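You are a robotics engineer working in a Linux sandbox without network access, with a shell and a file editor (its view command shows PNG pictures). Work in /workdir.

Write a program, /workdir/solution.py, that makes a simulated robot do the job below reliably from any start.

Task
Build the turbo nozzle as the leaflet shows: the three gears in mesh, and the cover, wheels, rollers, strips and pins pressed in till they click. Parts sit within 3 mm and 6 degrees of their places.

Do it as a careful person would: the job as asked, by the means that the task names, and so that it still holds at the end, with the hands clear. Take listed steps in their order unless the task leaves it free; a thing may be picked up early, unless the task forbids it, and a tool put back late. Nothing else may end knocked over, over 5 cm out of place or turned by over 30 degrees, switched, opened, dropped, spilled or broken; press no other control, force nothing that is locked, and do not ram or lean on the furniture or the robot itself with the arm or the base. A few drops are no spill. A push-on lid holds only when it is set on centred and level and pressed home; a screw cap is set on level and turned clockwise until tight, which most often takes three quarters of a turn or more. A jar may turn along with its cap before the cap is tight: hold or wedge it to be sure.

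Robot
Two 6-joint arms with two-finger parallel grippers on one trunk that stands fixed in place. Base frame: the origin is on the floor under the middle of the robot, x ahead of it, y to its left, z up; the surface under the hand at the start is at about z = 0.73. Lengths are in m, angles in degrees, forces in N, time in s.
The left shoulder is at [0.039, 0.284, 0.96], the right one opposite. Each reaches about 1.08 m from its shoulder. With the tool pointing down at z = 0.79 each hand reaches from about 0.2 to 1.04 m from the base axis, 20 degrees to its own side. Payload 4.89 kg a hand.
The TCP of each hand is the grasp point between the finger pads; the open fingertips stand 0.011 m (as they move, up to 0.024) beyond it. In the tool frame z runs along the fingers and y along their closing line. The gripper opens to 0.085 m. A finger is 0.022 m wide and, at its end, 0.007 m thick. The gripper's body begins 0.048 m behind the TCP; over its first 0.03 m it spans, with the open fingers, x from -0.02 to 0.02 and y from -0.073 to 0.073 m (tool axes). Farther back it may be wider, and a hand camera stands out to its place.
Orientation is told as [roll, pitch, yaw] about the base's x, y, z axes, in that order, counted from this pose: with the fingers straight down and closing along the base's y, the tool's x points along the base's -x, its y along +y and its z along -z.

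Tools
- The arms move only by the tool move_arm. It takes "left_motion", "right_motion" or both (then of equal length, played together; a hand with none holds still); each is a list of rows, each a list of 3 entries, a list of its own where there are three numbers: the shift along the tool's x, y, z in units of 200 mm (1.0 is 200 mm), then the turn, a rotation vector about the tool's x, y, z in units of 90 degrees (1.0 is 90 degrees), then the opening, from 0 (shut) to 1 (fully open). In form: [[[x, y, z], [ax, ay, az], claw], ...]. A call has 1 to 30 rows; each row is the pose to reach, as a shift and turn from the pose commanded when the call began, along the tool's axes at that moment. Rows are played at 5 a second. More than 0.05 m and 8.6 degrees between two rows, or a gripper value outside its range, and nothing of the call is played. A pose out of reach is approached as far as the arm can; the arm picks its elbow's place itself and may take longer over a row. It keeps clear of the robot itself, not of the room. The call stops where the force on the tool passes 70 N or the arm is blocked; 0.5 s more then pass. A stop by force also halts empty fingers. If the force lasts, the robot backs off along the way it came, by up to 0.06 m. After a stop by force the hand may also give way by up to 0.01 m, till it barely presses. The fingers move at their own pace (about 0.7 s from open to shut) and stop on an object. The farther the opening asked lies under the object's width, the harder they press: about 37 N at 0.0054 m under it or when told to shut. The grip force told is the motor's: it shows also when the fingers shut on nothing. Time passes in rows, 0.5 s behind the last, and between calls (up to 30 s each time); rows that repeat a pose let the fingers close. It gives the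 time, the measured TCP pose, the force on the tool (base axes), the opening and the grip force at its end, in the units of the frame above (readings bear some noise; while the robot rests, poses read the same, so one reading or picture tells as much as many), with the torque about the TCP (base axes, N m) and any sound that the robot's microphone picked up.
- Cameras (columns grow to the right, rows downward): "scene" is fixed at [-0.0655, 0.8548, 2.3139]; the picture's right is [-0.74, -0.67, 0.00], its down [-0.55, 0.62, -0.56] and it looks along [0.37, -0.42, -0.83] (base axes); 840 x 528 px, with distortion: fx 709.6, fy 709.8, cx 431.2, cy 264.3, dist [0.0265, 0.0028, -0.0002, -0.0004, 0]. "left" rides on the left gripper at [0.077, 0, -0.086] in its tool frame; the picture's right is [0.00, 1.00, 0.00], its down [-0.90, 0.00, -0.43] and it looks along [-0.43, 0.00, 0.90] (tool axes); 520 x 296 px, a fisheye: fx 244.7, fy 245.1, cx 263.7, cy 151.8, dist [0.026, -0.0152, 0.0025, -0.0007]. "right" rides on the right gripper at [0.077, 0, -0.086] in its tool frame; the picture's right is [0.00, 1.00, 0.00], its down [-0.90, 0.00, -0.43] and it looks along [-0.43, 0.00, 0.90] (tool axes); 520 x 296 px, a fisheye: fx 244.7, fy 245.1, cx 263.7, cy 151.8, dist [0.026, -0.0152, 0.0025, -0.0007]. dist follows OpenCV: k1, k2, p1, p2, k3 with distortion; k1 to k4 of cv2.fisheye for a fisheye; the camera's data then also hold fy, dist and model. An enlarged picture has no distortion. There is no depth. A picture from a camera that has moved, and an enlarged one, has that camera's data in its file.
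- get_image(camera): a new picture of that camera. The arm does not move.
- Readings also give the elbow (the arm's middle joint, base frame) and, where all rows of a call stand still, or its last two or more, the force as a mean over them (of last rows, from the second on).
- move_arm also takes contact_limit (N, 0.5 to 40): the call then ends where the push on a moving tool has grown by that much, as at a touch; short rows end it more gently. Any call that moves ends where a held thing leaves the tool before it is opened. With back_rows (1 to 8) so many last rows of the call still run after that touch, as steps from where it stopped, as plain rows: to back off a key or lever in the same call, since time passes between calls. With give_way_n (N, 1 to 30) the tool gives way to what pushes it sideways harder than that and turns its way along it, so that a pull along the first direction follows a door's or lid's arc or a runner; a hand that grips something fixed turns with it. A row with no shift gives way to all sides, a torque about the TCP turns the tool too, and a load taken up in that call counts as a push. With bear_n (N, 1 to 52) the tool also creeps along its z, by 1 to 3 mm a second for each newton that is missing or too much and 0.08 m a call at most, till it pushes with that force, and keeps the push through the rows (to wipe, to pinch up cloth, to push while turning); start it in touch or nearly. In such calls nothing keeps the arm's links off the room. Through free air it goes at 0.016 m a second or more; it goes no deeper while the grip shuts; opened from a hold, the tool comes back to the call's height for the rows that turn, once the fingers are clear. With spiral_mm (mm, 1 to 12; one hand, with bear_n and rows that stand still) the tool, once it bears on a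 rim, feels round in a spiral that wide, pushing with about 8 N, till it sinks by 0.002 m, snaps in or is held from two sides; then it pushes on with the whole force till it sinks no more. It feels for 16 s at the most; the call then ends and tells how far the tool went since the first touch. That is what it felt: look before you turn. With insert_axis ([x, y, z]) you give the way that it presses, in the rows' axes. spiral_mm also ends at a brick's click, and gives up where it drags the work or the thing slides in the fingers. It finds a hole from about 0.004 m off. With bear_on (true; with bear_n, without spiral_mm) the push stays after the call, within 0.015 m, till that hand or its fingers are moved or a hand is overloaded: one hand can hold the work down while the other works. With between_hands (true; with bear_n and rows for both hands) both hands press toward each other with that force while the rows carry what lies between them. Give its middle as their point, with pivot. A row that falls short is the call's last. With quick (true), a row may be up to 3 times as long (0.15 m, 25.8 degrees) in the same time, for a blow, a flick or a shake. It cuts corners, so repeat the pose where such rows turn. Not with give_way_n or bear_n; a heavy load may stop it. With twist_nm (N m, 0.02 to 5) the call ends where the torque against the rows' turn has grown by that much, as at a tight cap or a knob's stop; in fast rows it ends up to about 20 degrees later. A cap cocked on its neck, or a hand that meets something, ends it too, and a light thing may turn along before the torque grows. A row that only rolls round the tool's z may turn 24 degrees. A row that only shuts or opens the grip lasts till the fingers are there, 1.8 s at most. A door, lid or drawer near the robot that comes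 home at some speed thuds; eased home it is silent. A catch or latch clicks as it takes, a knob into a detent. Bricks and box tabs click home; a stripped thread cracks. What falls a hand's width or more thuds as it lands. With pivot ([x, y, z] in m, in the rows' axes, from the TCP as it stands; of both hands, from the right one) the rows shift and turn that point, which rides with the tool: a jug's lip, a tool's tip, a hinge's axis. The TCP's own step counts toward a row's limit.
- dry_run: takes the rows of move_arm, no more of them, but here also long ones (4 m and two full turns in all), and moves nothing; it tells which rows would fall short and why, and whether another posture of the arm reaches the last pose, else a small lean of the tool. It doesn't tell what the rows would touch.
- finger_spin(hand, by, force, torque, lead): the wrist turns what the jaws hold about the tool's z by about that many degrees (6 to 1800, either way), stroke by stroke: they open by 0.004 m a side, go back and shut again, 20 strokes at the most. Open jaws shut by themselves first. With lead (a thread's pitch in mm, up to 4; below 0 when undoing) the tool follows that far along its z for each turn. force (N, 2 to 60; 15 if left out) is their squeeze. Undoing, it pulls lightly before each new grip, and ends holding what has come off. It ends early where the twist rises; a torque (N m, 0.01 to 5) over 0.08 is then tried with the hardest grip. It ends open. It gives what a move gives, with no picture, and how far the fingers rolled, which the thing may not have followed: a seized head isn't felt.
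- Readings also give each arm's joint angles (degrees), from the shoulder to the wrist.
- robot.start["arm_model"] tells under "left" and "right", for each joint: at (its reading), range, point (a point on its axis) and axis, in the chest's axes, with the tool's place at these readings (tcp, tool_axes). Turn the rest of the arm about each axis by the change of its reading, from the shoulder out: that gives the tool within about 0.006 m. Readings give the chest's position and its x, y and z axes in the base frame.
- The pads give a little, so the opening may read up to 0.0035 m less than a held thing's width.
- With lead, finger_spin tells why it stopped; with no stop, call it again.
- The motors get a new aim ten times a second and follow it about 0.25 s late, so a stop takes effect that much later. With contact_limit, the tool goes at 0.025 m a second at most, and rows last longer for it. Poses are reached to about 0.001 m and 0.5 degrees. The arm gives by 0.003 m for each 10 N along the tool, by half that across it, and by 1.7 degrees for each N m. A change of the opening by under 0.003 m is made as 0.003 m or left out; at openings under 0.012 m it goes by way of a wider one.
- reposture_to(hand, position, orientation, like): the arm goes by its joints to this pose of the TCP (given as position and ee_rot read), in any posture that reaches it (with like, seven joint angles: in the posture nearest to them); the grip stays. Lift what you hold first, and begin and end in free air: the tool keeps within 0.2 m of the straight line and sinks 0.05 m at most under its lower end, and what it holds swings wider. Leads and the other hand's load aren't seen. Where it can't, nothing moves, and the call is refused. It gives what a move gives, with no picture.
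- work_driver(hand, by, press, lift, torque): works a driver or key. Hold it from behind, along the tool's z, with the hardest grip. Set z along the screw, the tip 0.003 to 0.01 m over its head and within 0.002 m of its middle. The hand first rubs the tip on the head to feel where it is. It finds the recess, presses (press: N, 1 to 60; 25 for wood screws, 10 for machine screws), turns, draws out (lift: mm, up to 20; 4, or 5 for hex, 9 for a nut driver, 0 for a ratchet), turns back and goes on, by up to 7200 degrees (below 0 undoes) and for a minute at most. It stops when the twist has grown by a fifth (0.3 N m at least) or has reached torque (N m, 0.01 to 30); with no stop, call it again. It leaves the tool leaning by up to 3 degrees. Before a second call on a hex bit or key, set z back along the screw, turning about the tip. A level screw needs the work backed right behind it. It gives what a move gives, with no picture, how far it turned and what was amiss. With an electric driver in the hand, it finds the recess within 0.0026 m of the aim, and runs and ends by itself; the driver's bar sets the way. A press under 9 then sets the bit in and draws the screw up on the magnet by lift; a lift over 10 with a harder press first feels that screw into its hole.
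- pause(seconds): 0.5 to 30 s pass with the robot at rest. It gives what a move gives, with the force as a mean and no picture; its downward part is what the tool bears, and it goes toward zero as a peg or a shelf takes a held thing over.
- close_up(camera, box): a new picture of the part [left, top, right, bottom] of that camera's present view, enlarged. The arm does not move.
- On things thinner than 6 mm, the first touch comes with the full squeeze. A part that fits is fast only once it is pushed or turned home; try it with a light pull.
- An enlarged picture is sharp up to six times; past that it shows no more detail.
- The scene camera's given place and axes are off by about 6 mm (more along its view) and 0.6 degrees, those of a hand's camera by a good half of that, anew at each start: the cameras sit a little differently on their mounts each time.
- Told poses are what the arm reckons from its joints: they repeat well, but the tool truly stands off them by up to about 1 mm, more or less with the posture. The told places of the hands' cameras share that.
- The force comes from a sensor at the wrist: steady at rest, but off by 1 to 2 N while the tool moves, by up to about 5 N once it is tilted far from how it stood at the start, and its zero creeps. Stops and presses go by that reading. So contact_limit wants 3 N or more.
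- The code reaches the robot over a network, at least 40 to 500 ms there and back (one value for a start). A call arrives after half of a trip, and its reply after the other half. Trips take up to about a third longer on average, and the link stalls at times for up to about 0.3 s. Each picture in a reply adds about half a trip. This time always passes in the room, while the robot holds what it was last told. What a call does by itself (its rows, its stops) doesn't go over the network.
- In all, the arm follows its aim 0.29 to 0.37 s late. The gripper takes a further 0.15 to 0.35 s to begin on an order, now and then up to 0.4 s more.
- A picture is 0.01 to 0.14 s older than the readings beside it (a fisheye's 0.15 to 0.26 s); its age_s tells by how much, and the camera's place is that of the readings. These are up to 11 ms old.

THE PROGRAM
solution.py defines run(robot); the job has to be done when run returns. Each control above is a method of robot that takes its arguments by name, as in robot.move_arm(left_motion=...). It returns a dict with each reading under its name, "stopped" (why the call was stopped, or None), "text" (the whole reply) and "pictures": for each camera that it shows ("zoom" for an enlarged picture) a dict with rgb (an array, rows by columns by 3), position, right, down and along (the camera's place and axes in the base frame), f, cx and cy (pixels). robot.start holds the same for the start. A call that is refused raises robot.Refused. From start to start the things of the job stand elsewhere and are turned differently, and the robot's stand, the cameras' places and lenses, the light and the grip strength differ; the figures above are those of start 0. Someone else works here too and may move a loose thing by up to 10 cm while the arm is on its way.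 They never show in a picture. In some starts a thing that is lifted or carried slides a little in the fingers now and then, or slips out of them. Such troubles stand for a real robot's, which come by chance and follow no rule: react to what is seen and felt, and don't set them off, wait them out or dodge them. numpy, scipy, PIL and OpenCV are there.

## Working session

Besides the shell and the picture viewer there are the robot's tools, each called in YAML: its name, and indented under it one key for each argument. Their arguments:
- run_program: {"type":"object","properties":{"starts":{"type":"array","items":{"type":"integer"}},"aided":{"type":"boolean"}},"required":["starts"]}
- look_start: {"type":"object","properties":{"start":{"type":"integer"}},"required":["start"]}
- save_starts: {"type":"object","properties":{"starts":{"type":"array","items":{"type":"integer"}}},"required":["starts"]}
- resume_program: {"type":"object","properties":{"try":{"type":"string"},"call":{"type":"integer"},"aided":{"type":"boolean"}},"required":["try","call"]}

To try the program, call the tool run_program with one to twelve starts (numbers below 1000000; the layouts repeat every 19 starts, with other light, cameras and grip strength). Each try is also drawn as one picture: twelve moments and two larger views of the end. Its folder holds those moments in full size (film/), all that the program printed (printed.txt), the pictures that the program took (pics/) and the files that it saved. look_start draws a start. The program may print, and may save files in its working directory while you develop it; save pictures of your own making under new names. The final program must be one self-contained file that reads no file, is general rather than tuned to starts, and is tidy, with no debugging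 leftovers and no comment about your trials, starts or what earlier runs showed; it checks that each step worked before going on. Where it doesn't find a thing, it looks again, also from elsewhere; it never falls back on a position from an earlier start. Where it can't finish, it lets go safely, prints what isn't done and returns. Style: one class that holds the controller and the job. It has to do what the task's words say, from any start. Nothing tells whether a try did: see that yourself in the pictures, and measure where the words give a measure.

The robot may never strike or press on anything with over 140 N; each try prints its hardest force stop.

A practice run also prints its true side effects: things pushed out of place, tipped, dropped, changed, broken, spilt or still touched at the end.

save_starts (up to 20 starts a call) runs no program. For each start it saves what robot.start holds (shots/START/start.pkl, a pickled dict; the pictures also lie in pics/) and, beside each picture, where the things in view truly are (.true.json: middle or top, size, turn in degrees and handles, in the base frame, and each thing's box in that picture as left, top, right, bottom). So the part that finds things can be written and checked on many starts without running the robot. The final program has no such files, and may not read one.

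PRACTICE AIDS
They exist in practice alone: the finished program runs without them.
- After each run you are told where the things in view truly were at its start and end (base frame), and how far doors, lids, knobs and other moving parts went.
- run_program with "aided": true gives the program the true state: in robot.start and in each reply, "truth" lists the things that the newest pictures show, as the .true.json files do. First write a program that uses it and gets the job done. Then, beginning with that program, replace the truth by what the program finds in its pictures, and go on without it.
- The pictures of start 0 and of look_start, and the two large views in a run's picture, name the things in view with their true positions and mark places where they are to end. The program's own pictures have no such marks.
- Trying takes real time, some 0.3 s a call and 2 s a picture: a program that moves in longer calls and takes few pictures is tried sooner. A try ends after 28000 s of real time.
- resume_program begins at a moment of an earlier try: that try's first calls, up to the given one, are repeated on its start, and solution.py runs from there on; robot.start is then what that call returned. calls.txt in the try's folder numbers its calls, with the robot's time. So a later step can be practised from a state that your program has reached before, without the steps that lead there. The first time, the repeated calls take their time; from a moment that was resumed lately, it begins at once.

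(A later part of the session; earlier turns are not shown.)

```bash
cd /workdir; sed -n 1,420p dev/g_ctl.py
```

```text
# ---------------------------------------------------------------- the controller and the job

SAFE_LEVEL, WORK_AREA = 66.0, (620, 0, 742)
PUSHES = (24, 32, 40)
PROBES = [(0, 0), (0, 1.3), (0, -1.3), (1.3, 0), (-1.3, 0), (0, 2.6), (0, -2.6)]
WIGGLE = [(0, 1.4), (0, 1.4), (0, -1.4), (0, -1.4), (1.4, 0), (1.4, 0), (-1.4, 0), (-1.4, 0), (0, 0), (0, 0), (0, 0)]
SURVEY = [(200, 130), (200, 400), (-70, 400), (-70, 130)]
WIDER_SURVEY = [(190, 265), (20, 265), (300, 380), (-200, 110), (-200, 380), (60, 520)]
RIVALS = {'bearing block': 'idler gear', 'idler gear': 'bearing block', 'bristle strip': 'wheel', 'wheel': 'bristle strip'}


class NozzleBuilder:
    """Builds the turbo nozzle. Poses are kept in the housing's frame, which each arm finds with its own camera."""

    def __init__(self, robot):
        self.robot, self.state = robot, robot.start
        chest = 1000 * np.array(robot.start['chest position'])
        self.arms = []
        for name, side in (('left', 1), ('right', -1)):
            lens = robot.start['pictures'][name]
            arm = Record(name=name, side=side, base=chest + 1000 * np.array(robot.start['arm_model'][name]['point'][0]),
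                         lens=Record(f=lens['f'], centre=np.array([lens['cx'], lens['cy']]), size=lens['rgb'].shape[1::-1]),
                         frame=shift(WORK_AREA), fix=np.eye(4), grey=np.zeros(2), opening=FULL_OPENING, held=None,
                         parked=False, idle_force=0.0, calm=1)
            arm.mount, arm.ordered = inverse(self.tool(arm)) @ self.told_camera(arm, lens), self.tool(arm)
            self.arms.append(arm)
        self.leaflet = leaflet_solid((-300, 300))
        self.loose, self.built, self.leads, self.failed, self.missed = [], [], [], [], []
        self.clicked = False

    # ------------------------------------------------------------ moving

    def tool(self, arm):
        R = Rotation.from_euler('xyz', self.state[arm.name + '_ee_rot'], degrees=True).as_matrix() @ DOWN
        return inverse(arm.frame) @ pose(R, 1000 * np.array(self.state[arm.name + '_position']))

    def width(self, arm):
        return 1000 * self.state[arm.name + '_gripper_width']

    def force(self, arm):
        return np.array(self.state.get(arm.name + '_mean force', self.state[arm.name + '_contact_force']))

    def play(self, arm, poses, **options):
        """Move through poses; False if something stopped the arm."""
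        for first in range(0, len(poses), 28):
            back, part = inverse(arm.ordered), poses[first:first + 28]
            rows = [[((back @ T)[:3, 3] / 200).tolist(), (rotvec(back @ T) / 90).tolist(), arm.opening / FULL_OPENING]
                    for T in part]
            try:
                self.state = self.robot.move_arm(**{arm.name + '_motion': rows}, **options)
            except self.robot.Refused as error:
                self.log('REFUSED', error)  #dbg
                return False
            self.log_move(arm, part[-1], options)  #dbg
            self.clicked |= bool(re.search('heard.*(snap|click)', self.state['text']))
            self.track(arm, part[-1], bool(self.state['stopped']) or 'bear_n' in options)
            if self.state['stopped']:
                return False
        return True

    def track(self, arm, goal, touched):
        """Rows count from the pose last commanded. That is unknown after a touch; later the readings, which scatter
        round it, are averaged."""
        miss = difference(goal, self.tool(arm))
        arm.calm = 0 if touched else 1 if np.abs(miss).max() > 1.5 else min(arm.calm + 1, 4)
        arm.ordered = nudged(goal, miss / max(arm.calm, 1))

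    def glide(self, arm, goal, step=10.0, **options):
        """A straight move in rows of at most so many mm."""
        return self.play(arm, line_of_poses(self.tool(arm), goal, step, 4.0), **options)

    def descend(self, arm, goal, step, limit):
        """Go by feel from above a pose to it, and take out the sideways error on the first few mm."""
        over = shift(0, 0, max(self.tool(arm)[2, 3] - goal[2, 3] - step, 0)) @ goal
        poses = line_of_poses(self.tool(arm), over, 1.5 * step, 4.0) + line_of_poses(over, goal, step)
        return self.play(arm, poses, contact_limit=limit)

    def bear(self, arm, newtons, offsets=[(0, 0)] * 3, **options):
        """Push straight down with a force, which stays on afterward, while the tool passes some sideways offsets."""
        poses = [shift(*offset, 0) @ arm.ordered for offset in offsets for _ in range(2)]
        return self.play(arm, poses, bear_n=float(np.clip(newtons + arm.idle_force, 1, 52)),
                         insert_axis=(-arm.ordered[2, :3]).tolist(), **options)

    def set_jaws(self, arm, opening):
        arm.opening = float(np.clip(opening, 0, FULL_OPENING))
        self.play(arm, [arm.ordered] * 2)

    def raised(self, arm, T):
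        """A tool pose, lifted if need be so that the hand and its load pass over everything on the table."""
        points = hand_corners(round(max(arm.opening, arm.held.width if arm.held else 0)))
        if arm.held:
            points = np.vstack([points, carry(inverse(arm.held.grip), arm.held.kind.model.corners)])
        return shift(0, 0, max(0.0, SAFE_LEVEL - carry(T, points)[:, 2].min())) @ T

    def route(self, arm, start, goal):
        """Closely spaced poses that lead from over one pose to over another, clear of the leaflet."""
        first, last = (posture(arm, arm.frame @ T).angles for T in (start, goal))
        ends = [self.raised(arm, T)[:3, 3] for T in (start, goal)]
        options = []
        for limit, rise in ((np.inf, 0), (150, 0), (60, 0), (150, 100), (0, 60)):
            stops = np.array([ends[0]] + [(min(end[0], limit), end[1], end[2] + rise) for end in ends] + [ends[1]])
            covered = np.r_[0, np.cumsum(np.linalg.norm(np.diff(stops, axis=0), axis=1) + 1e-3)]
            path = []
            for t in np.linspace(0, 1, int(max(np.abs(last - first).sum() / 1.2, covered[-1] / 6)) + 3):
                R = arm.frame[:3, :3].T @ tool_rotation(first + t * (last - first))
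                path.append(self.raised(arm, pose(R, [np.interp(t * covered[-1], covered, c) for c in stops.T])))
            room = room_to_spare(arm, np.array(path), self.leaflet)
            if arm.held:
                load = placed_points(np.array(path) @ inverse(arm.held.grip), arm.held.kind.model.corners[::4])
                room = np.minimum(room, depth_outside(self.leaflet, load).min(-1) - 5)
            if room.min() >= min(0, room[0], room[-1]) - 1:
                return path
            options.append((room.min(), path))
        return max(options, key=lambda option: option[0])[1]

    def travel(self, arm, goal):
        """Go up, across and, by feel, down to a pose."""
        for other in self.arms:
            if other is not arm and not other.parked:
                self.park(other)
        arm.parked = False
        return self.cross(arm, goal)

    def cross(self, arm, goal):
        start = self.tool(arm)
        path = self.route(arm, start, goal)
        rise = eased([start] + line_of_poses(start, path[0], 1.0), 25) if path[0][2, 3] > start[2, 3] + 2 else []
        if not self.play(arm, rise + eased(path) + [path[-1]]):
            return False
        if path[-1][2, 3] > goal[2, 3] + 1 and not self.glide(arm, goal, 5.0, contact_limit=6):
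            return False
        arm.idle_force = self.force(arm)[2]
        return True

    def park(self, arm):
        self.cross(arm, inverse(arm.frame) @ pose(DOWN, (430, arm.side * 480, 1080)))
        arm.parked = True

    # ------------------------------------------------------------ looking

    @staticmethod
    def told_camera(arm, picture):
        u, _, vt = np.linalg.svd(np.array([picture['right'], picture['down'], picture['along']], float).T)
        return inverse(arm.frame) @ pose(u @ vt, 1000 * np.array(picture['position']))

    def shoot(self, arm, target, radius):
        """An enlarged picture of what lies within a radius of a point."""
        tool = self.tool(arm)
        q = carry(inverse(tool @ arm.mount), np.array(target, float))
        half = np.clip(arm.lens.f * np.arctan(radius / np.linalg.norm(q)), 43, min(arm.lens.size) / 2 - 1)
        middle = arm.lens.centre + arm.lens.f * unit(q[:2]) * np.arctan2(np.hypot(*q[:2]), q[2])
        middle = np.clip(middle, half, np.array(arm.lens.size) - half)
        box_ = [int(v) for v in np.r_[middle - half, middle + half]]
        picture = self.robot.close_up(camera=arm.name, box=box_)['pictures']['zoom']
        opening = round(arm.held.width if arm.held else self.width(arm))
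        hand = screen(pad_solids(opening) + linkage_solids(opening)[:4])
        axes = (tool @ arm.fix @ inverse(tool) @ self.told_camera(arm, picture))[:3, :3]
        camera = pose(axes, (tool @ arm.mount)[:3, 3])
        view = make_view(picture['rgb'], picture['f'], (picture['cx'], picture['cy']), camera, [(hand, tool, 0.5)])
        view.tool, view.opening = tool, self.width(arm)
        self.log_view(arm, view)  #dbg
        return view

    def painted(self, arm, view, sought, inside):
        """Mark in a view the paints of whatever is not the leaflet, the hand, a built-in part or, unless its inside
        is searched, the housing. Where a white part is sought, the sole with its white rails is left out too."""
        view.screens += [(thing.kind.model, thing.T, 0.0) for thing in self.built] + [(HOUSING, np.eye(4), 0.0)]
        view.sought, pixels = sought, small_pixels(view)
        sheet = hidden(screen([self.leaflet]), on_level(view, pixels[1::3, 1::3], TABLE_LEVEL).reshape(-1, 3), view.camera[:3, 3])
        blocked = cv2.resize(sheet.reshape(pixels[1::3, 1::3].shape[:2]).astype(np.uint8), pixels.shape[1::-1],
                             interpolation=cv2.INTER_NEAREST)
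        for model, T, _ in view.screens[:-1] if inside else view.screens:
            blocked |= stencil(view, model.solids, T)
        for sole in self.wanted(KINDS['sole']) if by_outline(view, sought) else []:
            blocked |= stencil(view, sole.kind.model.solids, sole.T)
        return paint_view(view, arm.grey, grown(blocked, 2) > 0)

    def viewpoints(self, arm, target, distance, slants, offsets=(0,), headings=(0, -30, 30)):
        """Tool poses, side by side, from which the camera sees a point; empty if the arm can't get there."""
        for heading in headings:
            for slant in slants:
                R = spin(Z, arm.side * heading) @ spin(Y, 12 - slant) @ DOWN
                T = pose(R, np.array(target) - distance * R @ spin(Y, -12) @ Z - R @ arm.mount[:3, 3])
                poses = np.array([self.raised(arm, T @ shift(0, offset, 0)) for offset in offsets])
                if room_to_spare(arm, poses, self.leaflet).min() > 0:
                    return list(poses)
        return []

    def look(self, arm, target, distance, radius, slants, **options):
        views = []
        for T in self.viewpoints(arm, target, distance, slants, **options):
            self.travel(arm, T)
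            views.append(self.shoot(arm, target, radius))
        return views

    def calibrate(self, arm):
        """Find how the camera truly sits on the hand, from pictures of the fingertips."""
        for spot in ((-20, 400), (60, 300), (120, 400)):
            for T in self.viewpoints(arm, (spot[0], arm.side * spot[1], 0), 440, (0, 10, 20, 30)):
                self.travel(arm, T)
            views = []
            for opening, radius in ((25, 34), (50, 45), (85, 62)):
                self.set_jaws(arm, opening)
                view = self.shoot(arm, self.tool(arm)[:3, 3], radius)
                view.camera = inverse(view.tool) @ view.camera
                view.screens = [(screen(linkage_solids(opening)), np.eye(4), 0.0)]
                views.append(view)
            T, share = camera_offset(views)
            self.log('pads', arm.name, difference(np.eye(4), T), share)  #dbg
            if share > 0.55:
                arm.fix, arm.mount = inverse(T), inverse(T) @ arm.mount
                return True
        return False

    def find_housing(self, arm):
        """Set the arm's frame on the housing and learn the board's grey."""
        for spot in ((30, 0, 0), (30, 200, 0), (30, -200, 0), (-100, 0, 0), (160, 0, 0)):
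            for top in self.look(arm, spot, 470, 260, (0, 10, 20)):
                fingers = grown(stencil(top, top.screens[0][0].solids, top.tool), 3) > 0
                fits = [refine(HOUSING, slide(HOUSING, T, top, 25), [top], (5, 3, 2, 1), (10, 10, 3, 0.3, 0.3, 10))
                        for T in dark_tray(top, fingers, 0.0)]
                rough = max(fits, key=lambda fit: fit.share, default=None)
                if rough is None or rough.share < 0.35:
                    continue
                views = self.look(arm, carry(rough.T, np.array([20.0, 0, 20])), 260, 100, (10, 20, 30), offsets=(-60, 60))
                fit = refine(HOUSING, rough.T, views + [top], (3, 2, 1, 0.6, 0.4))
                self.log('housing', arm.name, difference(np.eye(4), arm.frame @ fit.T), fit.share)  #dbg
                if views and fit.share > 0.4:
                    T = pose(spin(Z, rotvec(fit.T)[2]), fit.T[:3, 3])
                    floor = carry(inverse(T), on_level(top, small_pixels(top), T[2, 3]))
                    bare = on_board(floor, -8) & ((np.abs(floor[..., 1]) > 160) | (floor[..., 0] > 115)) & ~fingers
                    board = tints(top)[bare]
                    arm.grey = np.median(board[board[:, 2] <= max(GLARE.mean(), np.percentile(board[:, 2], 15))], 0)[:2]
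                    arm.frame, arm.ordered = arm.frame @ T, inverse(T) @ arm.ordered
                    return True
        return False

    def scan(self, arm, spot, sought=None, inside=False):
        """Look for loose parts around a spot; inside tells whether to search the housing too."""
        for view in self.look(arm, (*spot, 0), 460, 178, (0, 10, 20, 30, 40) if spot[0] < 100 else (15, 25, 35, 45)):
            end = leaflet_end(view, arm.grey, arm.side) if (spot[0], abs(spot[1])) == SURVEY[0] and not sought else None
            if end is not None:
                self.leaflet = leaflet_solid(sorted((end, end - arm.side * LEAFLET_WIDTH)))
            found = search(self.painted(arm, view, sought, inside), [kind for kind in KINDS.values() if self.missing(kind)])
            self.log('scan', np.array(spot), [(t.kind.name, t.T[:3, 3].round().tolist(), round(float(t.score), 2)) for t in found if sought in (None, t.kind)], 'pic', self.n)  #dbg
            self.note(found)

    def note(self, findings):
        """Merge findings into the list of loose parts. Of two in one place the better stays, but a long part isn't
        given up for a small one."""
        kept = []
        for thing in sorted(self.loose + findings, key=lambda thing: -thing.score - thing.close):
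            rivals = [other for other in kept if other.kind.radius > 0.4 * thing.kind.radius]
            if not any(overlap(thing, other) and not (thing.close and other.close) for other in rivals):
                kept.append(thing)
        self.loose = kept

    def missing(self, kind):
        return len(kind.places) - sum(thing.kind is kind for thing in self.built)

    def wanted(self, kind):
        """The likeliest loose parts of a kind, as many as are still to be built in."""
        alike = [thing for thing in self.loose if thing.kind is kind]
        return sorted(alike, key=lambda thing: -thing.score - thing.close)[:self.missing(kind)]

    def find(self, kind):
        """A loose part of a kind, closely seen. If it isn't where it was, it is sought nearby, all over the table and
        in the housing, and then once more with close looks from another side. What the fingers have missed twice may
        be no such part, and is left for that second round."""
        doubted = [thing for thing in self.missed if sum(overlap(thing, other) for other in self.missed) > 1]
        for slants, dismissed in (((12, 22, 32), doubted), ((36, 28, 0), [])):
            spots = [(x, side * y) for x, y in SURVEY for side in (1, -1)] + [(20, 0)]
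            spots += [(x, side * y) for x, y in WIDER_SURVEY for side in (1, -1)]
            while self.wanted(kind) or self.leads or spots:
                if self.leads or not self.wanted(kind):
                    spot = self.leads.pop() if self.leads else spots.pop(0)
                    self.scan(self.arm_for(spot), spot, kind, in_housing(spot, 25))
                    continue
                guess = self.wanted(kind)[0]
                self.forget(guess)
                if any(overlap(guess, other) for other in dismissed):
                    continue
                thing = self.inspect(self.arm_for(guess.T[:3, 3]), guess, slants)
                if thing and thing.kind is kind:
                    return thing
                dismissed.append(guess)
                if guess.close or guess.score > SURE:
                    self.leads.append(guess.T[:2, 3])
        return None

    def forget(self, thing):
        self.loose = [other for other in self.loose if other is not thing]

    def arm_for(self, point):
        return self.arms[0] if point[1] > 0 else self.arms[1]

    def look_closely(self, arm, kind, middle, slants=(12, 22, 32)):
        distance = 200 + 1.2 * max(0, kind.radius - 30)
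        return self.look(arm, middle, distance, max(60, kind.radius + 25), slants, offsets=(-0.27 * distance, 0.27 * distance))

    def inspect(self, arm, thing, slants=(12, 22, 32)):
        """Look closely from two sides where a part is thought to be; what is truly there takes its place in the list."""
        kind, middle = thing.kind, carry(thing.T, thing.kind.middle)
        views = [self.painted(arm, view, kind, in_housing(middle)) for view in self.look_closely(arm, kind, middle, slants)]
        self.forget(thing)
        if not views:
            return None
        found = self.recognise(thing, views)
        self.log('inspect', kind.name, '->', found.kind.name, found.T[:3, 3], found.T[2, :3], found.score, found.share, found.paint, found.gap, 'pic', self.n)  #dbg
        self.log_fit(views[0], [(found.kind.model, found.T)], 'inspect')  #dbg
        if found.score < LIKELY:
            return None
        if found.kind.name in ('sole', 'cover') and found.T[2, 2] > 0.8:
            found.T = self.right_way_round(arm, found)
        for other in [other for other in self.in_the_way() if not other.close and gap_between(other, found) < 30]:
            if all(in_picture(view, project(view, carry(other.T, other.kind.middle)), 40) for view in views):
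                beside = self.recognise(other, views)
                self.log('   beside', other.kind.name, '->', beside.kind.name, beside.T[:3, 3], beside.score)  #dbg
                if beside.score > LIKELY + 0.15 and not overlap(beside, found):
                    self.forget(other)
                    self.note([beside])
        self.note([found])
        return found

    def recognise(self, thing, views):
        """What shows in some views where a part is thought to be: that part or one that looks much like it."""
        kind, pixel = thing.kind, project(views[0], carry(thing.T, thing.kind.middle))
        found = best_of([identify(kind, views, pixel, 12 + kind.radius / 6), fitted(kind, thing.T, views)])
        if found.score < SURE and kind.name in RIVALS and self.missing(KINDS[RIVALS[kind.name]]):
            for view in views:
                view.sought = KINDS[RIVALS[kind.name]]
            found = best_of([found, identify(views[0].sought, views, pixel, 15)])
        return found

    def right_way_round(self, arm, thing):
        """The long sides of the sole, and of the clear cover, differ only in their walls, which show from aslant."""
        kind, poses = thing.kind, [thing.T, thing.T @ turn(Z, 180)]
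        middle, heading = carry(thing.T, kind.middle), np.degrees(np.arctan2(thing.T[1, 0], thing.T[0, 0]))
        if kind.name == 'sole':
            views = self.look(arm, middle, 220, 80, (30, 38, 46), headings=(arm.side * ((heading + 90) % 180 - 90),))
            signs = [refine(kind.model, T, views, (2, 1.2, 0.7), (1,) * 6).even_share for T in poses]
        else:
            headings = [arm.side * (heading % 180 - back) for back in sorted((90, 270, -90), key=lambda back: abs(heading % 180 - back))]
            views = self.look(arm, middle, 220, 70, (12, 0, 24, 36), offsets=(-95, 95), headings=headings)
            signs = [wall_shown(views, T) for T in poses]
        self.log('way round', np.array(signs))  #dbg
        return poses[np.argmax(signs)]

    def in_the_way(self):
        """The loose parts to reckon with: the likeliest of each kind, and whatever else showed clearly."""
        likeliest = [thing for kind in KINDS.values() for thing in self.wanted(kind)]
        return [thing for thing in self.loose if thing.score > SURE or any(thing is other for other in likeliest)]

    # ------------------------------------------------------------ planning

    def scene(self, without=None):
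        """Everything that the hand has to keep clear of."""
        placed = [(HOUSING.solids, np.eye(4), 0.0), (HOLDERS.solids, np.eye(4), 0.2)]
        placed += [(thing.kind.model.solids, thing.T, thing.kind.fringe) for thing in self.built]
        return placed + [(thing.kind.model.solids, thing.T, thing.kind.fringe + (0.3 if thing.close else 1.5))
                         for thing in self.in_the_way() if thing is not without]

    def plan_straight(self, thing, place):
        """How to take a part straight to its place: with the arm on its side or, near the middle, with the other."""
        kind, placed, spot = thing.kind, self.scene(thing), thing.T[:3, 3]
        source = site_of(look_alikes(kind, thing.T), placed, self.leaflet, True, failed=self.failed)
        target = site_of(look_alikes(kind, place), placed, self.leaflet, False, failed=self.failed)
        for arm in [self.arm_for(spot)] + [self.arm_for(-spot)] * int(abs(spot[1]) < 200):
            plan = plan_transfer(arm, kind, source, target, 13)
            if plan:
                plan.final = True
                return plan
        return None

    def plan_aside(self, thing, place=None):
        """How to take a part to a spot where it can be taken anew, at best one from which it gets to its place."""
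        kind, placed, arm = thing.kind, self.scene(thing), self.arm_for(thing.T[:3, 3])
        source, best = site_of(look_alikes(kind, thing.T), placed, self.leaflet, True, failed=self.failed), None
        for side in (arm.side, -arm.side):
            for spot in free_spots(self.scene(), self.leaflet, thing.T[:3, 3], side):
                target = set_down_site(kind, spot, placed, self.leaflet, side)
                plan = plan_transfer(arm, kind, source, target, best.cost - 1.5 if best else 40)
                if plan and place is not None:
                    before, thing.T = thing.T, plan.put.part
                    plan.cost += 0 if self.plan_straight(thing, place) else 12
                    thing.T = before
                if plan and (best is None or plan.cost < best.cost):
                    best = plan
                if best and best.cost < 12:
                    return best
        return best

    # ------------------------------------------------------------ handling

    def grip(self, arm, kind, plan):
        """Shut the fingers on a part as planned, after a last look at it from just before the grip."""
        arm.opening = plan.take.opening
        if not self.travel(arm, plan.take.tool @ shift(0, 0, -HOVER)):
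            return False
        view = self.shoot(arm, carry(plan.take.part, kind.middle), min(kind.radius + 15, 75))
        view.screens.append((HOUSING, np.eye(4), 0.0))
        fit = relocate(kind.model, plan.take.part, [view], belief((1.2, 1.2, 0.5, 1.5, 1.5, 2.0)), (2, 4, 9))
        self.log('before grip', difference(plan.take.part, fit.T), fit.share, fit.total)  #dbg
        self.log_fit(view, [(kind.model, fit.T)], 'pregrip')  #dbg
        if fit.share < 0.48:
            return False
        goal = fit.T @ plan.grip
        way = line_of_poses(goal @ shift(0, 0, 4 - HOVER), goal, 3.5)
        if not self.play(arm, way + [goal], contact_limit=5) and np.linalg.norm(difference(goal, self.tool(arm))[:3]) > 1.5:
            self.glide(arm, goal @ shift(0, 0, -HOVER))
            return False
        self.set_jaws(arm, 0)
        self.log('gripped', plan.width, self.width(arm), self.state[arm.name + '_grasp_force'], self.force(arm), difference(goal, self.tool(arm)))  #dbg
        miss = inverse(goal) @ self.tool(arm)
        grip = plan.grip @ shift(miss[0, 3], 0, miss[2, 3]) @ turn(Y, rotvec(miss)[1])
        arm.held = Record(kind=kind, grip=grip, width=plan.width, taken=goal)
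        if not self.holding(arm):
            self.let_go(arm, plan.take.opening)
```

```bash
cd /workdir; sed -n 420,670p dev/g_ctl.py; cat dev/h_dbg.py
```

```text
            self.let_go(arm, plan.take.opening)
        return arm.held is not None

    def lift(self, arm):
        self.glide(arm, shift(0, 0, 18) @ self.tool(arm), 5.0)
        return self.holding(arm) and self.see_held(arm, self.shoot_held(arm)) is not None

    def holding(self, arm):
        return arm.held is not None and -4.0 < self.width(arm) - arm.held.width < 2.0

    def let_go(self, arm, opening):
        arm.opening, arm.held, tool = opening, None, arm.ordered
        self.play(arm, [tool] * 2 + [tool @ shift(0, 0, -back * HOVER) for back in (0.06, 0.2, 0.45, 0.75, 1)])

    def shoot_held(self, arm):
        kind = arm.held.kind
        return self.shoot(arm, carry(self.tool(arm) @ inverse(arm.held.grip), kind.middle), min(kind.radius + 15, 75))

    def see_held(self, arm, view):
        """Measure how the part sits between the fingers, where it slides mostly downward, and return its pose;
        None if it doesn't show there."""
        held, closing = arm.held, view.tool[:3, 1]
        across = unit(np.cross(closing, Z))
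        axes = np.c_[across, closing, np.cross(across, closing)]
        model, expected = held.kind.model, view.tool @ inverse(held.grip)
        fit = relocate(model, expected, [view], belief((0.6, 0.4, 1.5, 1, 1.5, 1), axes), (1.5,))
        if fit.share < 0.75:
            turns = [angle * closing for angle in (-28, -14, 14, 28)]
            slipped = relocate(model, expected, [view], belief((1.5, 0.4, 4, 1, 8, 1), axes), (4, 12), turns)
            if slipped.share > fit.share + 0.04: self.log('   slip?', np.kron(np.eye(2), axes).T @ difference(expected, slipped.T), slipped.share, 'vs', fit.share)  #dbg
            fit = slipped if slipped.share > fit.share + 0.13 else fit
        self.log('in hand', np.kron(np.eye(2), axes).T @ difference(expected, fit.T), fit.share, fit.total, 'pic', self.n)  #dbg
        if fit.share < 0.38:
            self.log_fit(view, [(held.kind.model, fit.T)], 'lost')  #dbg
            return None
        held.grip = inverse(fit.T) @ view.tool
        return fit.T

    def housing_in(self, views, kind, T):
        """Where the housing shows around a part: it can shift in its fences, and the arm's reckoning is a little off."""
        for view in views:
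            view.screens += [(kind.model, T, 1.0), (FENCES, np.eye(4), 0.0)]
            view.screens += [(thing.kind.model, thing.T, -0.9) for thing in self.built]
        fit = relocate(TRAY, np.eye(4), views, belief((2, 2, 0.6, 0.1, 0.1, 0.3)), (2, 5))
        self.log('housing here', difference(shift(T[:3, 3]), fit.T @ shift(T[:3, 3])), fit.share, fit.total)  #dbg
        return fit.T

    def aim(self, arm, plan):
        """From over its place, the tool's pose that seats the held part; None if the hold won't do."""
        kind = arm.held.kind
        view = self.shoot(arm, carry(plan.put.part, kind.middle) + 0.5 * HOVER * Z, np.clip(kind.radius + 25, 50, 90))
        seen = self.see_held(arm, view)
        if seen is None:
            return None
        frame = self.housing_in([view], kind, seen)
        self.log_fit(view, [(TRAY, frame), (kind.model, seen)], 'align')  #dbg
        goal = rolled_like(kind, plan.put.part, seen) @ arm.held.grip
        if not clear_at(arm, plan.site, goal, arm.held.width):
            self.log('NOT CLEAR with this hold')  #dbg
            return None
        return frame @ goal

    def lower(self, arm, goal, feel):
        """Lower the held part toward its place, if need be feeling round for it; True if it has gone in."""
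        def height():
            return self.tool(arm)[2, 3] - goal[2, 3]

        kind = arm.held.kind
        self.clicked = False
        self.log_touch(arm, None, goal)  #dbg
        if self.descend(arm, shift(kind.sidestep, 0, kind.entered + 4) @ goal, 2.0, 5):
            self.descend(arm, shift(0, 0, -2) @ goal, 1.5, 5)
        self.log_touch(arm, 'touch', goal)  #dbg
        if height() > kind.entered and self.holding(arm):
            self.bear(arm, 9, **({'spiral_mm': 4} if feel else {}))
            self.log_touch(arm, '   felt' if feel else '   leaned', goal)  #dbg
        if height() > kind.entered and self.holding(arm) and not (feel or self.clicked):
            self.bear(arm, 6, WIGGLE)
            self.log_touch(arm, '   wiggled', goal)  #dbg
        astray = np.linalg.norm(self.tool(arm)[:2, 3] - goal[:2, 3]) > 5
        return self.holding(arm) and (self.clicked or height() < kind.entered and not astray)

    def push_home(self, arm):
        """Push ever harder till the click is heard."""
        for newtons in PUSHES:
            if not self.clicked:
                self.bear(arm, newtons)
                self.log_touch(arm, '   push %d' % newtons)  #dbg
        return self.clicked

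    def ease(self, arm):
        """Take the push off the part."""
        if self.force(arm)[2] - arm.idle_force > 4:
            self.bear(arm, 1)
            self.log_touch(arm, '   eased')  #dbg

    def sits(self, arm, kind, target):
        """Whether pictures show a part in its place. If they don't, it is noted as lying loose there."""
        middle = carry(target, kind.middle)
        for closely in (False, True):
            views = self.look_closely(arm, kind, middle) if closely else [self.shoot(arm, middle, np.clip(kind.radius + 25, 50, 90))]
            if not views:
                break
            frame = self.housing_in(views, kind, target)
            for view in views:
                view.screens.append((TRAY, frame, -0.5))
            fit = relocate(kind.model, frame @ target, views, belief((0.7, 0.7, 3, 3, 3, 2)), (2, 6))
            off = misplacement(kind, frame @ target, fit.T)
            self.log('seated', difference(frame @ target, fit.T), fit.share, fit.total, 'off', off, 'clicked' if self.clicked else '', 'pic', self.n)  #dbg
            self.log_fit(views[-1], [(kind.model, fit.T)], 'seated')  #dbg
            if self.clicked: return True  #dbg
            if fit.share > 0.6 and off < 2.5:
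                return True
        self.note([Record(kind=kind, T=inverse(frame) @ fit.T, score=2.0, close=True)])
        return False

    def insert(self, arm, plan):
        """Build in the held part, trying a little to each side if it doesn't go in at once."""
        kind = arm.held.kind
        if self.travel(arm, shift(0, 0, HOVER) @ plan.put.tool):
            for attempt, offset in enumerate(PROBES):
                goal = self.aim(arm, plan) if self.holding(arm) else None
                if goal is None:
                    return False
                feel = kind.name == 'lock pin' or attempt > 4
                seated = self.lower(arm, shift(*offset, 0) @ goal, feel) and (not kind.clicks or self.push_home(arm))
                self.ease(arm)
                if not seated:
                    self.glide(arm, shift(0, 0, goal[2, 3] + HOVER - self.tool(arm)[2, 3]) @ self.tool(arm), 4.0)
                    self.log_touch(arm, '   lifted')  #dbg
                if seated or not self.holding(arm):
                    self.let_go(arm, plan.put.opening)
                    return self.sits(arm, kind, plan.put.part)  #dbg
                    return self.clicked or self.sits(arm, kind, plan.put.part)
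        self.failed.append(plan.put.tool)
        return False

    def set_down(self, arm, target, opening):
        """Put the held part down in a pose."""
        kind = arm.held.kind
        if not (self.travel(arm, shift(0, 0, 14) @ target @ arm.held.grip) and self.holding(arm)):
            return
        view = self.shoot_held(arm)
        seen = self.see_held(arm, view)
        target = target if seen is None else rolled_like(kind, target, seen)
        self.log_fit(view, [(kind.model, target if seen is None else seen)], 'setdown')  #dbg
        self.descend(arm, shift(0, 0, -4) @ target @ arm.held.grip, 1.5, 3)
        self.log('touch', difference(target @ arm.held.grip, self.tool(arm)), self.force(arm) - arm.idle_force * Z)  #dbg
        self.let_go(arm, opening)
        self.note([Record(kind=kind, T=target, score=2.0, close=True)])

    def free_hand(self, arm):
        """Lay aside a part that can't go where it should, or note where it left the fingers."""
        self.set_jaws(arm, 0)
        if self.holding(arm):
            held = arm.held
            R = (held.taken @ inverse(held.grip))[:3, :3]
            targets = [resting_pose(held.kind, R, spot) for spot in free_spots(self.scene(), self.leaflet, held.taken[:3, 3], arm.side)]
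            target = max(targets, key=lambda T: min(room_to_spare(arm, (T @ held.grip)[None], self.leaflet)[0], 10))
            self.log('LAY ASIDE', target[:3, 3])  #dbg
            self.set_down(arm, target, min(held.width + 10, FULL_OPENING))
        if arm.held:
            self.log('LOST', arm.held.kind.name, self.tool(arm)[:3, 3], self.width(arm))  #dbg
            self.leads.append(self.tool(arm)[:2, 3])
            self.let_go(arm, min(arm.held.width + 10, FULL_OPENING))

    def transfer(self, thing, plan):
        """Carry out a plan; True if it has built the part in."""
        arm, done = plan.arm, False
        self.log_plan(plan)  #dbg
        if not self.grip(arm, thing.kind, plan):
            self.failed.append(plan.take.tool)
            self.missed.append(thing)
            return False
        self.forget(thing)
        if self.lift(arm):
            if plan.final:
                done = self.insert(arm, plan)
            else:
                self.set_down(arm, plan.put.part, plan.put.opening)
        if arm.held:
            self.free_hand(arm)
        return done

    # ------------------------------------------------------------ the job

    def make_room(self, thing):
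        """Move away a neighbour that keeps the fingers from a part."""
        others = [other for other in self.in_the_way() if other is not thing and gap_between(other, thing) < 25]
        for other in sorted(others, key=lambda other: gap_between(other, thing)):
            other = self.inspect(self.arm_for(other.T[:3, 3]), other)
            plan = other and self.plan_aside(other)
            if plan:
                self.transfer(other, plan)
                return True
        return False

    def build_in(self, kind, place):
        for attempt in range(10):
            thing = self.find(kind)
            if thing is None:
                return False
            plan = self.plan_straight(thing, place) or self.plan_aside(thing, place)
            if plan is None:
                self.log('plan NONE')  #dbg
                thing.score = LIKELY
                self.make_room(thing)
            elif self.transfer(thing, plan):
                return True
        return False

    def prepare(self):
        """Each arm checks its camera, finds the housing and looks over its side of the table. The large parts, which
        the hands have to keep clear of, must be known from the outset."""
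        for arm in self.arms[::-1]:
            if not (self.calibrate(arm) and self.find_housing(arm)):
                return False
            for x, y in SURVEY:
                self.scan(arm, (x, arm.side * y))
        return all(self.wanted(kind) or self.find(kind) for kind in KINDS.values() if kind.radius > 50)

    def run(self):
        steps = [(kind, place) for kind in KINDS.values() for place in kind.places]
        steps = self.pick_steps(steps)  #dbg
        if self.prepare():
            for kind, place in steps[len(self.built):]:
                self.checkpoint(kind)  #dbg
                if not self.build_in(kind, place):
                    break
                self.built.append(Record(kind=kind, T=place))
                self.failed, self.missed, self.leads = [], [], []
                self.loose = [thing for thing in self.loose if self.missing(thing.kind)]
        self.checkpoint(None)  #dbg
        for arm in self.arms:
            if not arm.parked:
                self.park(arm)
        missing = [kind.name for kind, _ in steps[len(self.built):]]
        print('Not built in: ' + ', '.join(missing) + '.' if missing else 'The turbo nozzle is built.')


def run(robot):
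    cv2.setNumThreads(1)
    Debug(robot).run(); return  #dbg
    NozzleBuilder(robot).run()


import os, pickle, json, time
np.set_printoptions(linewidth=200, suppress=True, precision=2)


class Counting:
    def __init__(self, robot):
        self._robot, self.calls, self.start, self.Refused = robot, 0, robot.start, robot.Refused
    def __getattr__(self, name):
        f = getattr(self._robot, name)
        def call(**kw):
            self.calls += 1
            return f(**kw)
        return call


class Debug(NozzleBuilder):
    def __init__(self, robot):
        robot = Counting(robot); self.t0 = time.time(); self.n = 0; self.was = False
        self.out = open('log.txt', 'w', buffering=1); os.makedirs('v', exist_ok=True)
        if RESUME:
            self.robot, self.state = robot, robot.start
            d = pickle.load(open(RESUME, 'rb')); robot.calls = d.pop('calls'); self.state = {**d.pop('state'), **robot.start}
            self.__dict__.update(d); self.was = True
            for t in self.loose + self.built: t.kind = KINDS[t.kind.name]
        else:
            super().__init__(robot)
    def prepare(self): return self.was or super().prepare()
    def pick_steps(self, steps): return steps
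    def checkpoint(self, kind):
        d = {k: v for k, v in self.__dict__.items() if k not in ('robot', 'out', 't0', 'n', 'was', 'goal', 'idle')}; d['calls'] = self.robot.calls
        pickle.dump(d, open('state%02d.pkl' % len(self.built), 'wb'))
        self.log('=== step', len(self.built), kind and kind.name, 'call', self.robot.calls, 'real %.0f cpu %.0f' % (time.time() - self.t0, time.process_time()))
    def log(self, *a):
        print('%5.0f' % self.state['time'], *['%.2f' % v if isinstance(v, (float, np.floating)) else v for v in a], file=self.out)
    def log_move(self, arm, goal, options):
        if self.state['stopped']: self.log('      stopped:', self.state['stopped'][:14 if 'contact_limit' in options else 150], options, difference(goal, self.tool(arm)))
        elif np.abs(difference(goal, self.tool(arm))).max() > 4 and abs(self.force(arm)[2]) < 6: self.log('      short', difference(goal, self.tool(arm)))
        for l in self.state['text'].split('\n'):
            if 'sound' in l.lower() or 'heard' in l.lower(): self.log('      ', l[:120])
    def log_touch(self, arm, name, goal=None):
        tq = np.array(self.state[arm.name + '_wrist_torque']); f = self.force(arm)
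        if goal is not None: self.goal = goal
        if name is None: self.idle = (f, tq); return
        f, tq = f - self.idle[0], tq - self.idle[1]; R = arm.frame[:3, :3].T; f, tq = R @ f, R @ tq
        part = self.tool(arm) @ inverse(arm.held.grip); tq = tq + np.cross((self.tool(arm)[:3, 3] - part[:3, 3]) / 1000, f)
        self.log(name, difference(self.goal, self.tool(arm)), 'F', f.round(1), 'at', (1000 * np.array([-tq[1], tq[0]]) / f[2]).round() if f[2] > 1.5 else '', 'w %.1f' % self.width(arm))
    def log_view(self, arm, view):
        self.n += 1; view.n = self.n
        cv2.imwrite('v/%03d.png' % self.n, view.rgb[:, :, ::-1])
        pickle.dump(dict(f=view.f, centre=view.centre, camera=view.camera, tool=view.tool, opening=view.opening, grey=arm.grey, held=arm.held and (arm.held.kind.name, arm.held.grip, arm.held.width),
                         built=[(t.kind.name, t.T) for t in self.built], leaflet=self.leaflet), open('v/%03d.pkl' % self.n, 'wb'))
    def log_fit(self, view, items, name):
        im = (255 * (view.rgb[:, :, ::-1] / 255.0) ** 0.65).astype(np.uint8).copy()
        for i, (m, T) in enumerate(items):
            p, t = visible_lines(m, T, view)
            if not len(p): continue
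            for a, b in zip(*drawn_lines(view, T, p, t)):
                d = np.array([b[1], -b[0]]) * 1.2
                cv2.line(im, tuple(np.rint((a - d) * 16).astype(int)), tuple(np.rint((a + d) * 16).astype(int)), [(0, 255, 0), (255, 0, 255), (0, 0, 255)][i % 3], 1, cv2.LINE_AA, 4)
        cv2.putText(im, '%d %s' % (view.n, name), (3, 20), 0, 0.7, (0, 255, 255), 2)
        cv2.imwrite('v/%03d_%s.jpg' % (view.n, name), im); self.log('      picture', view.n, name) if False else None
    def log_plan(self, p):
        lean = lambda T: '%3.0f/%2.0f' % (np.degrees(np.arccos(min(1, -T[2, 2]))) * (1 if T[2, 0] >= -1e-3 else -1), np.degrees(np.arcsin(abs(T[2, 1]))))
        self.log('plan', 'NONE' if p is None else '%s %s c%.1f w%.0f %s>%s open %.0f %.0f to %s tip %s' % (p.arm.name, 'final' if p.final else 'VIA', p.cost, p.width, lean(p.take.tool), lean(p.put.tool), p.take.opening, p.put.opening, p.put.part[:3, 3], carry(p.grip, Z * fingertip(p.width))), 'pic', self.n)
```

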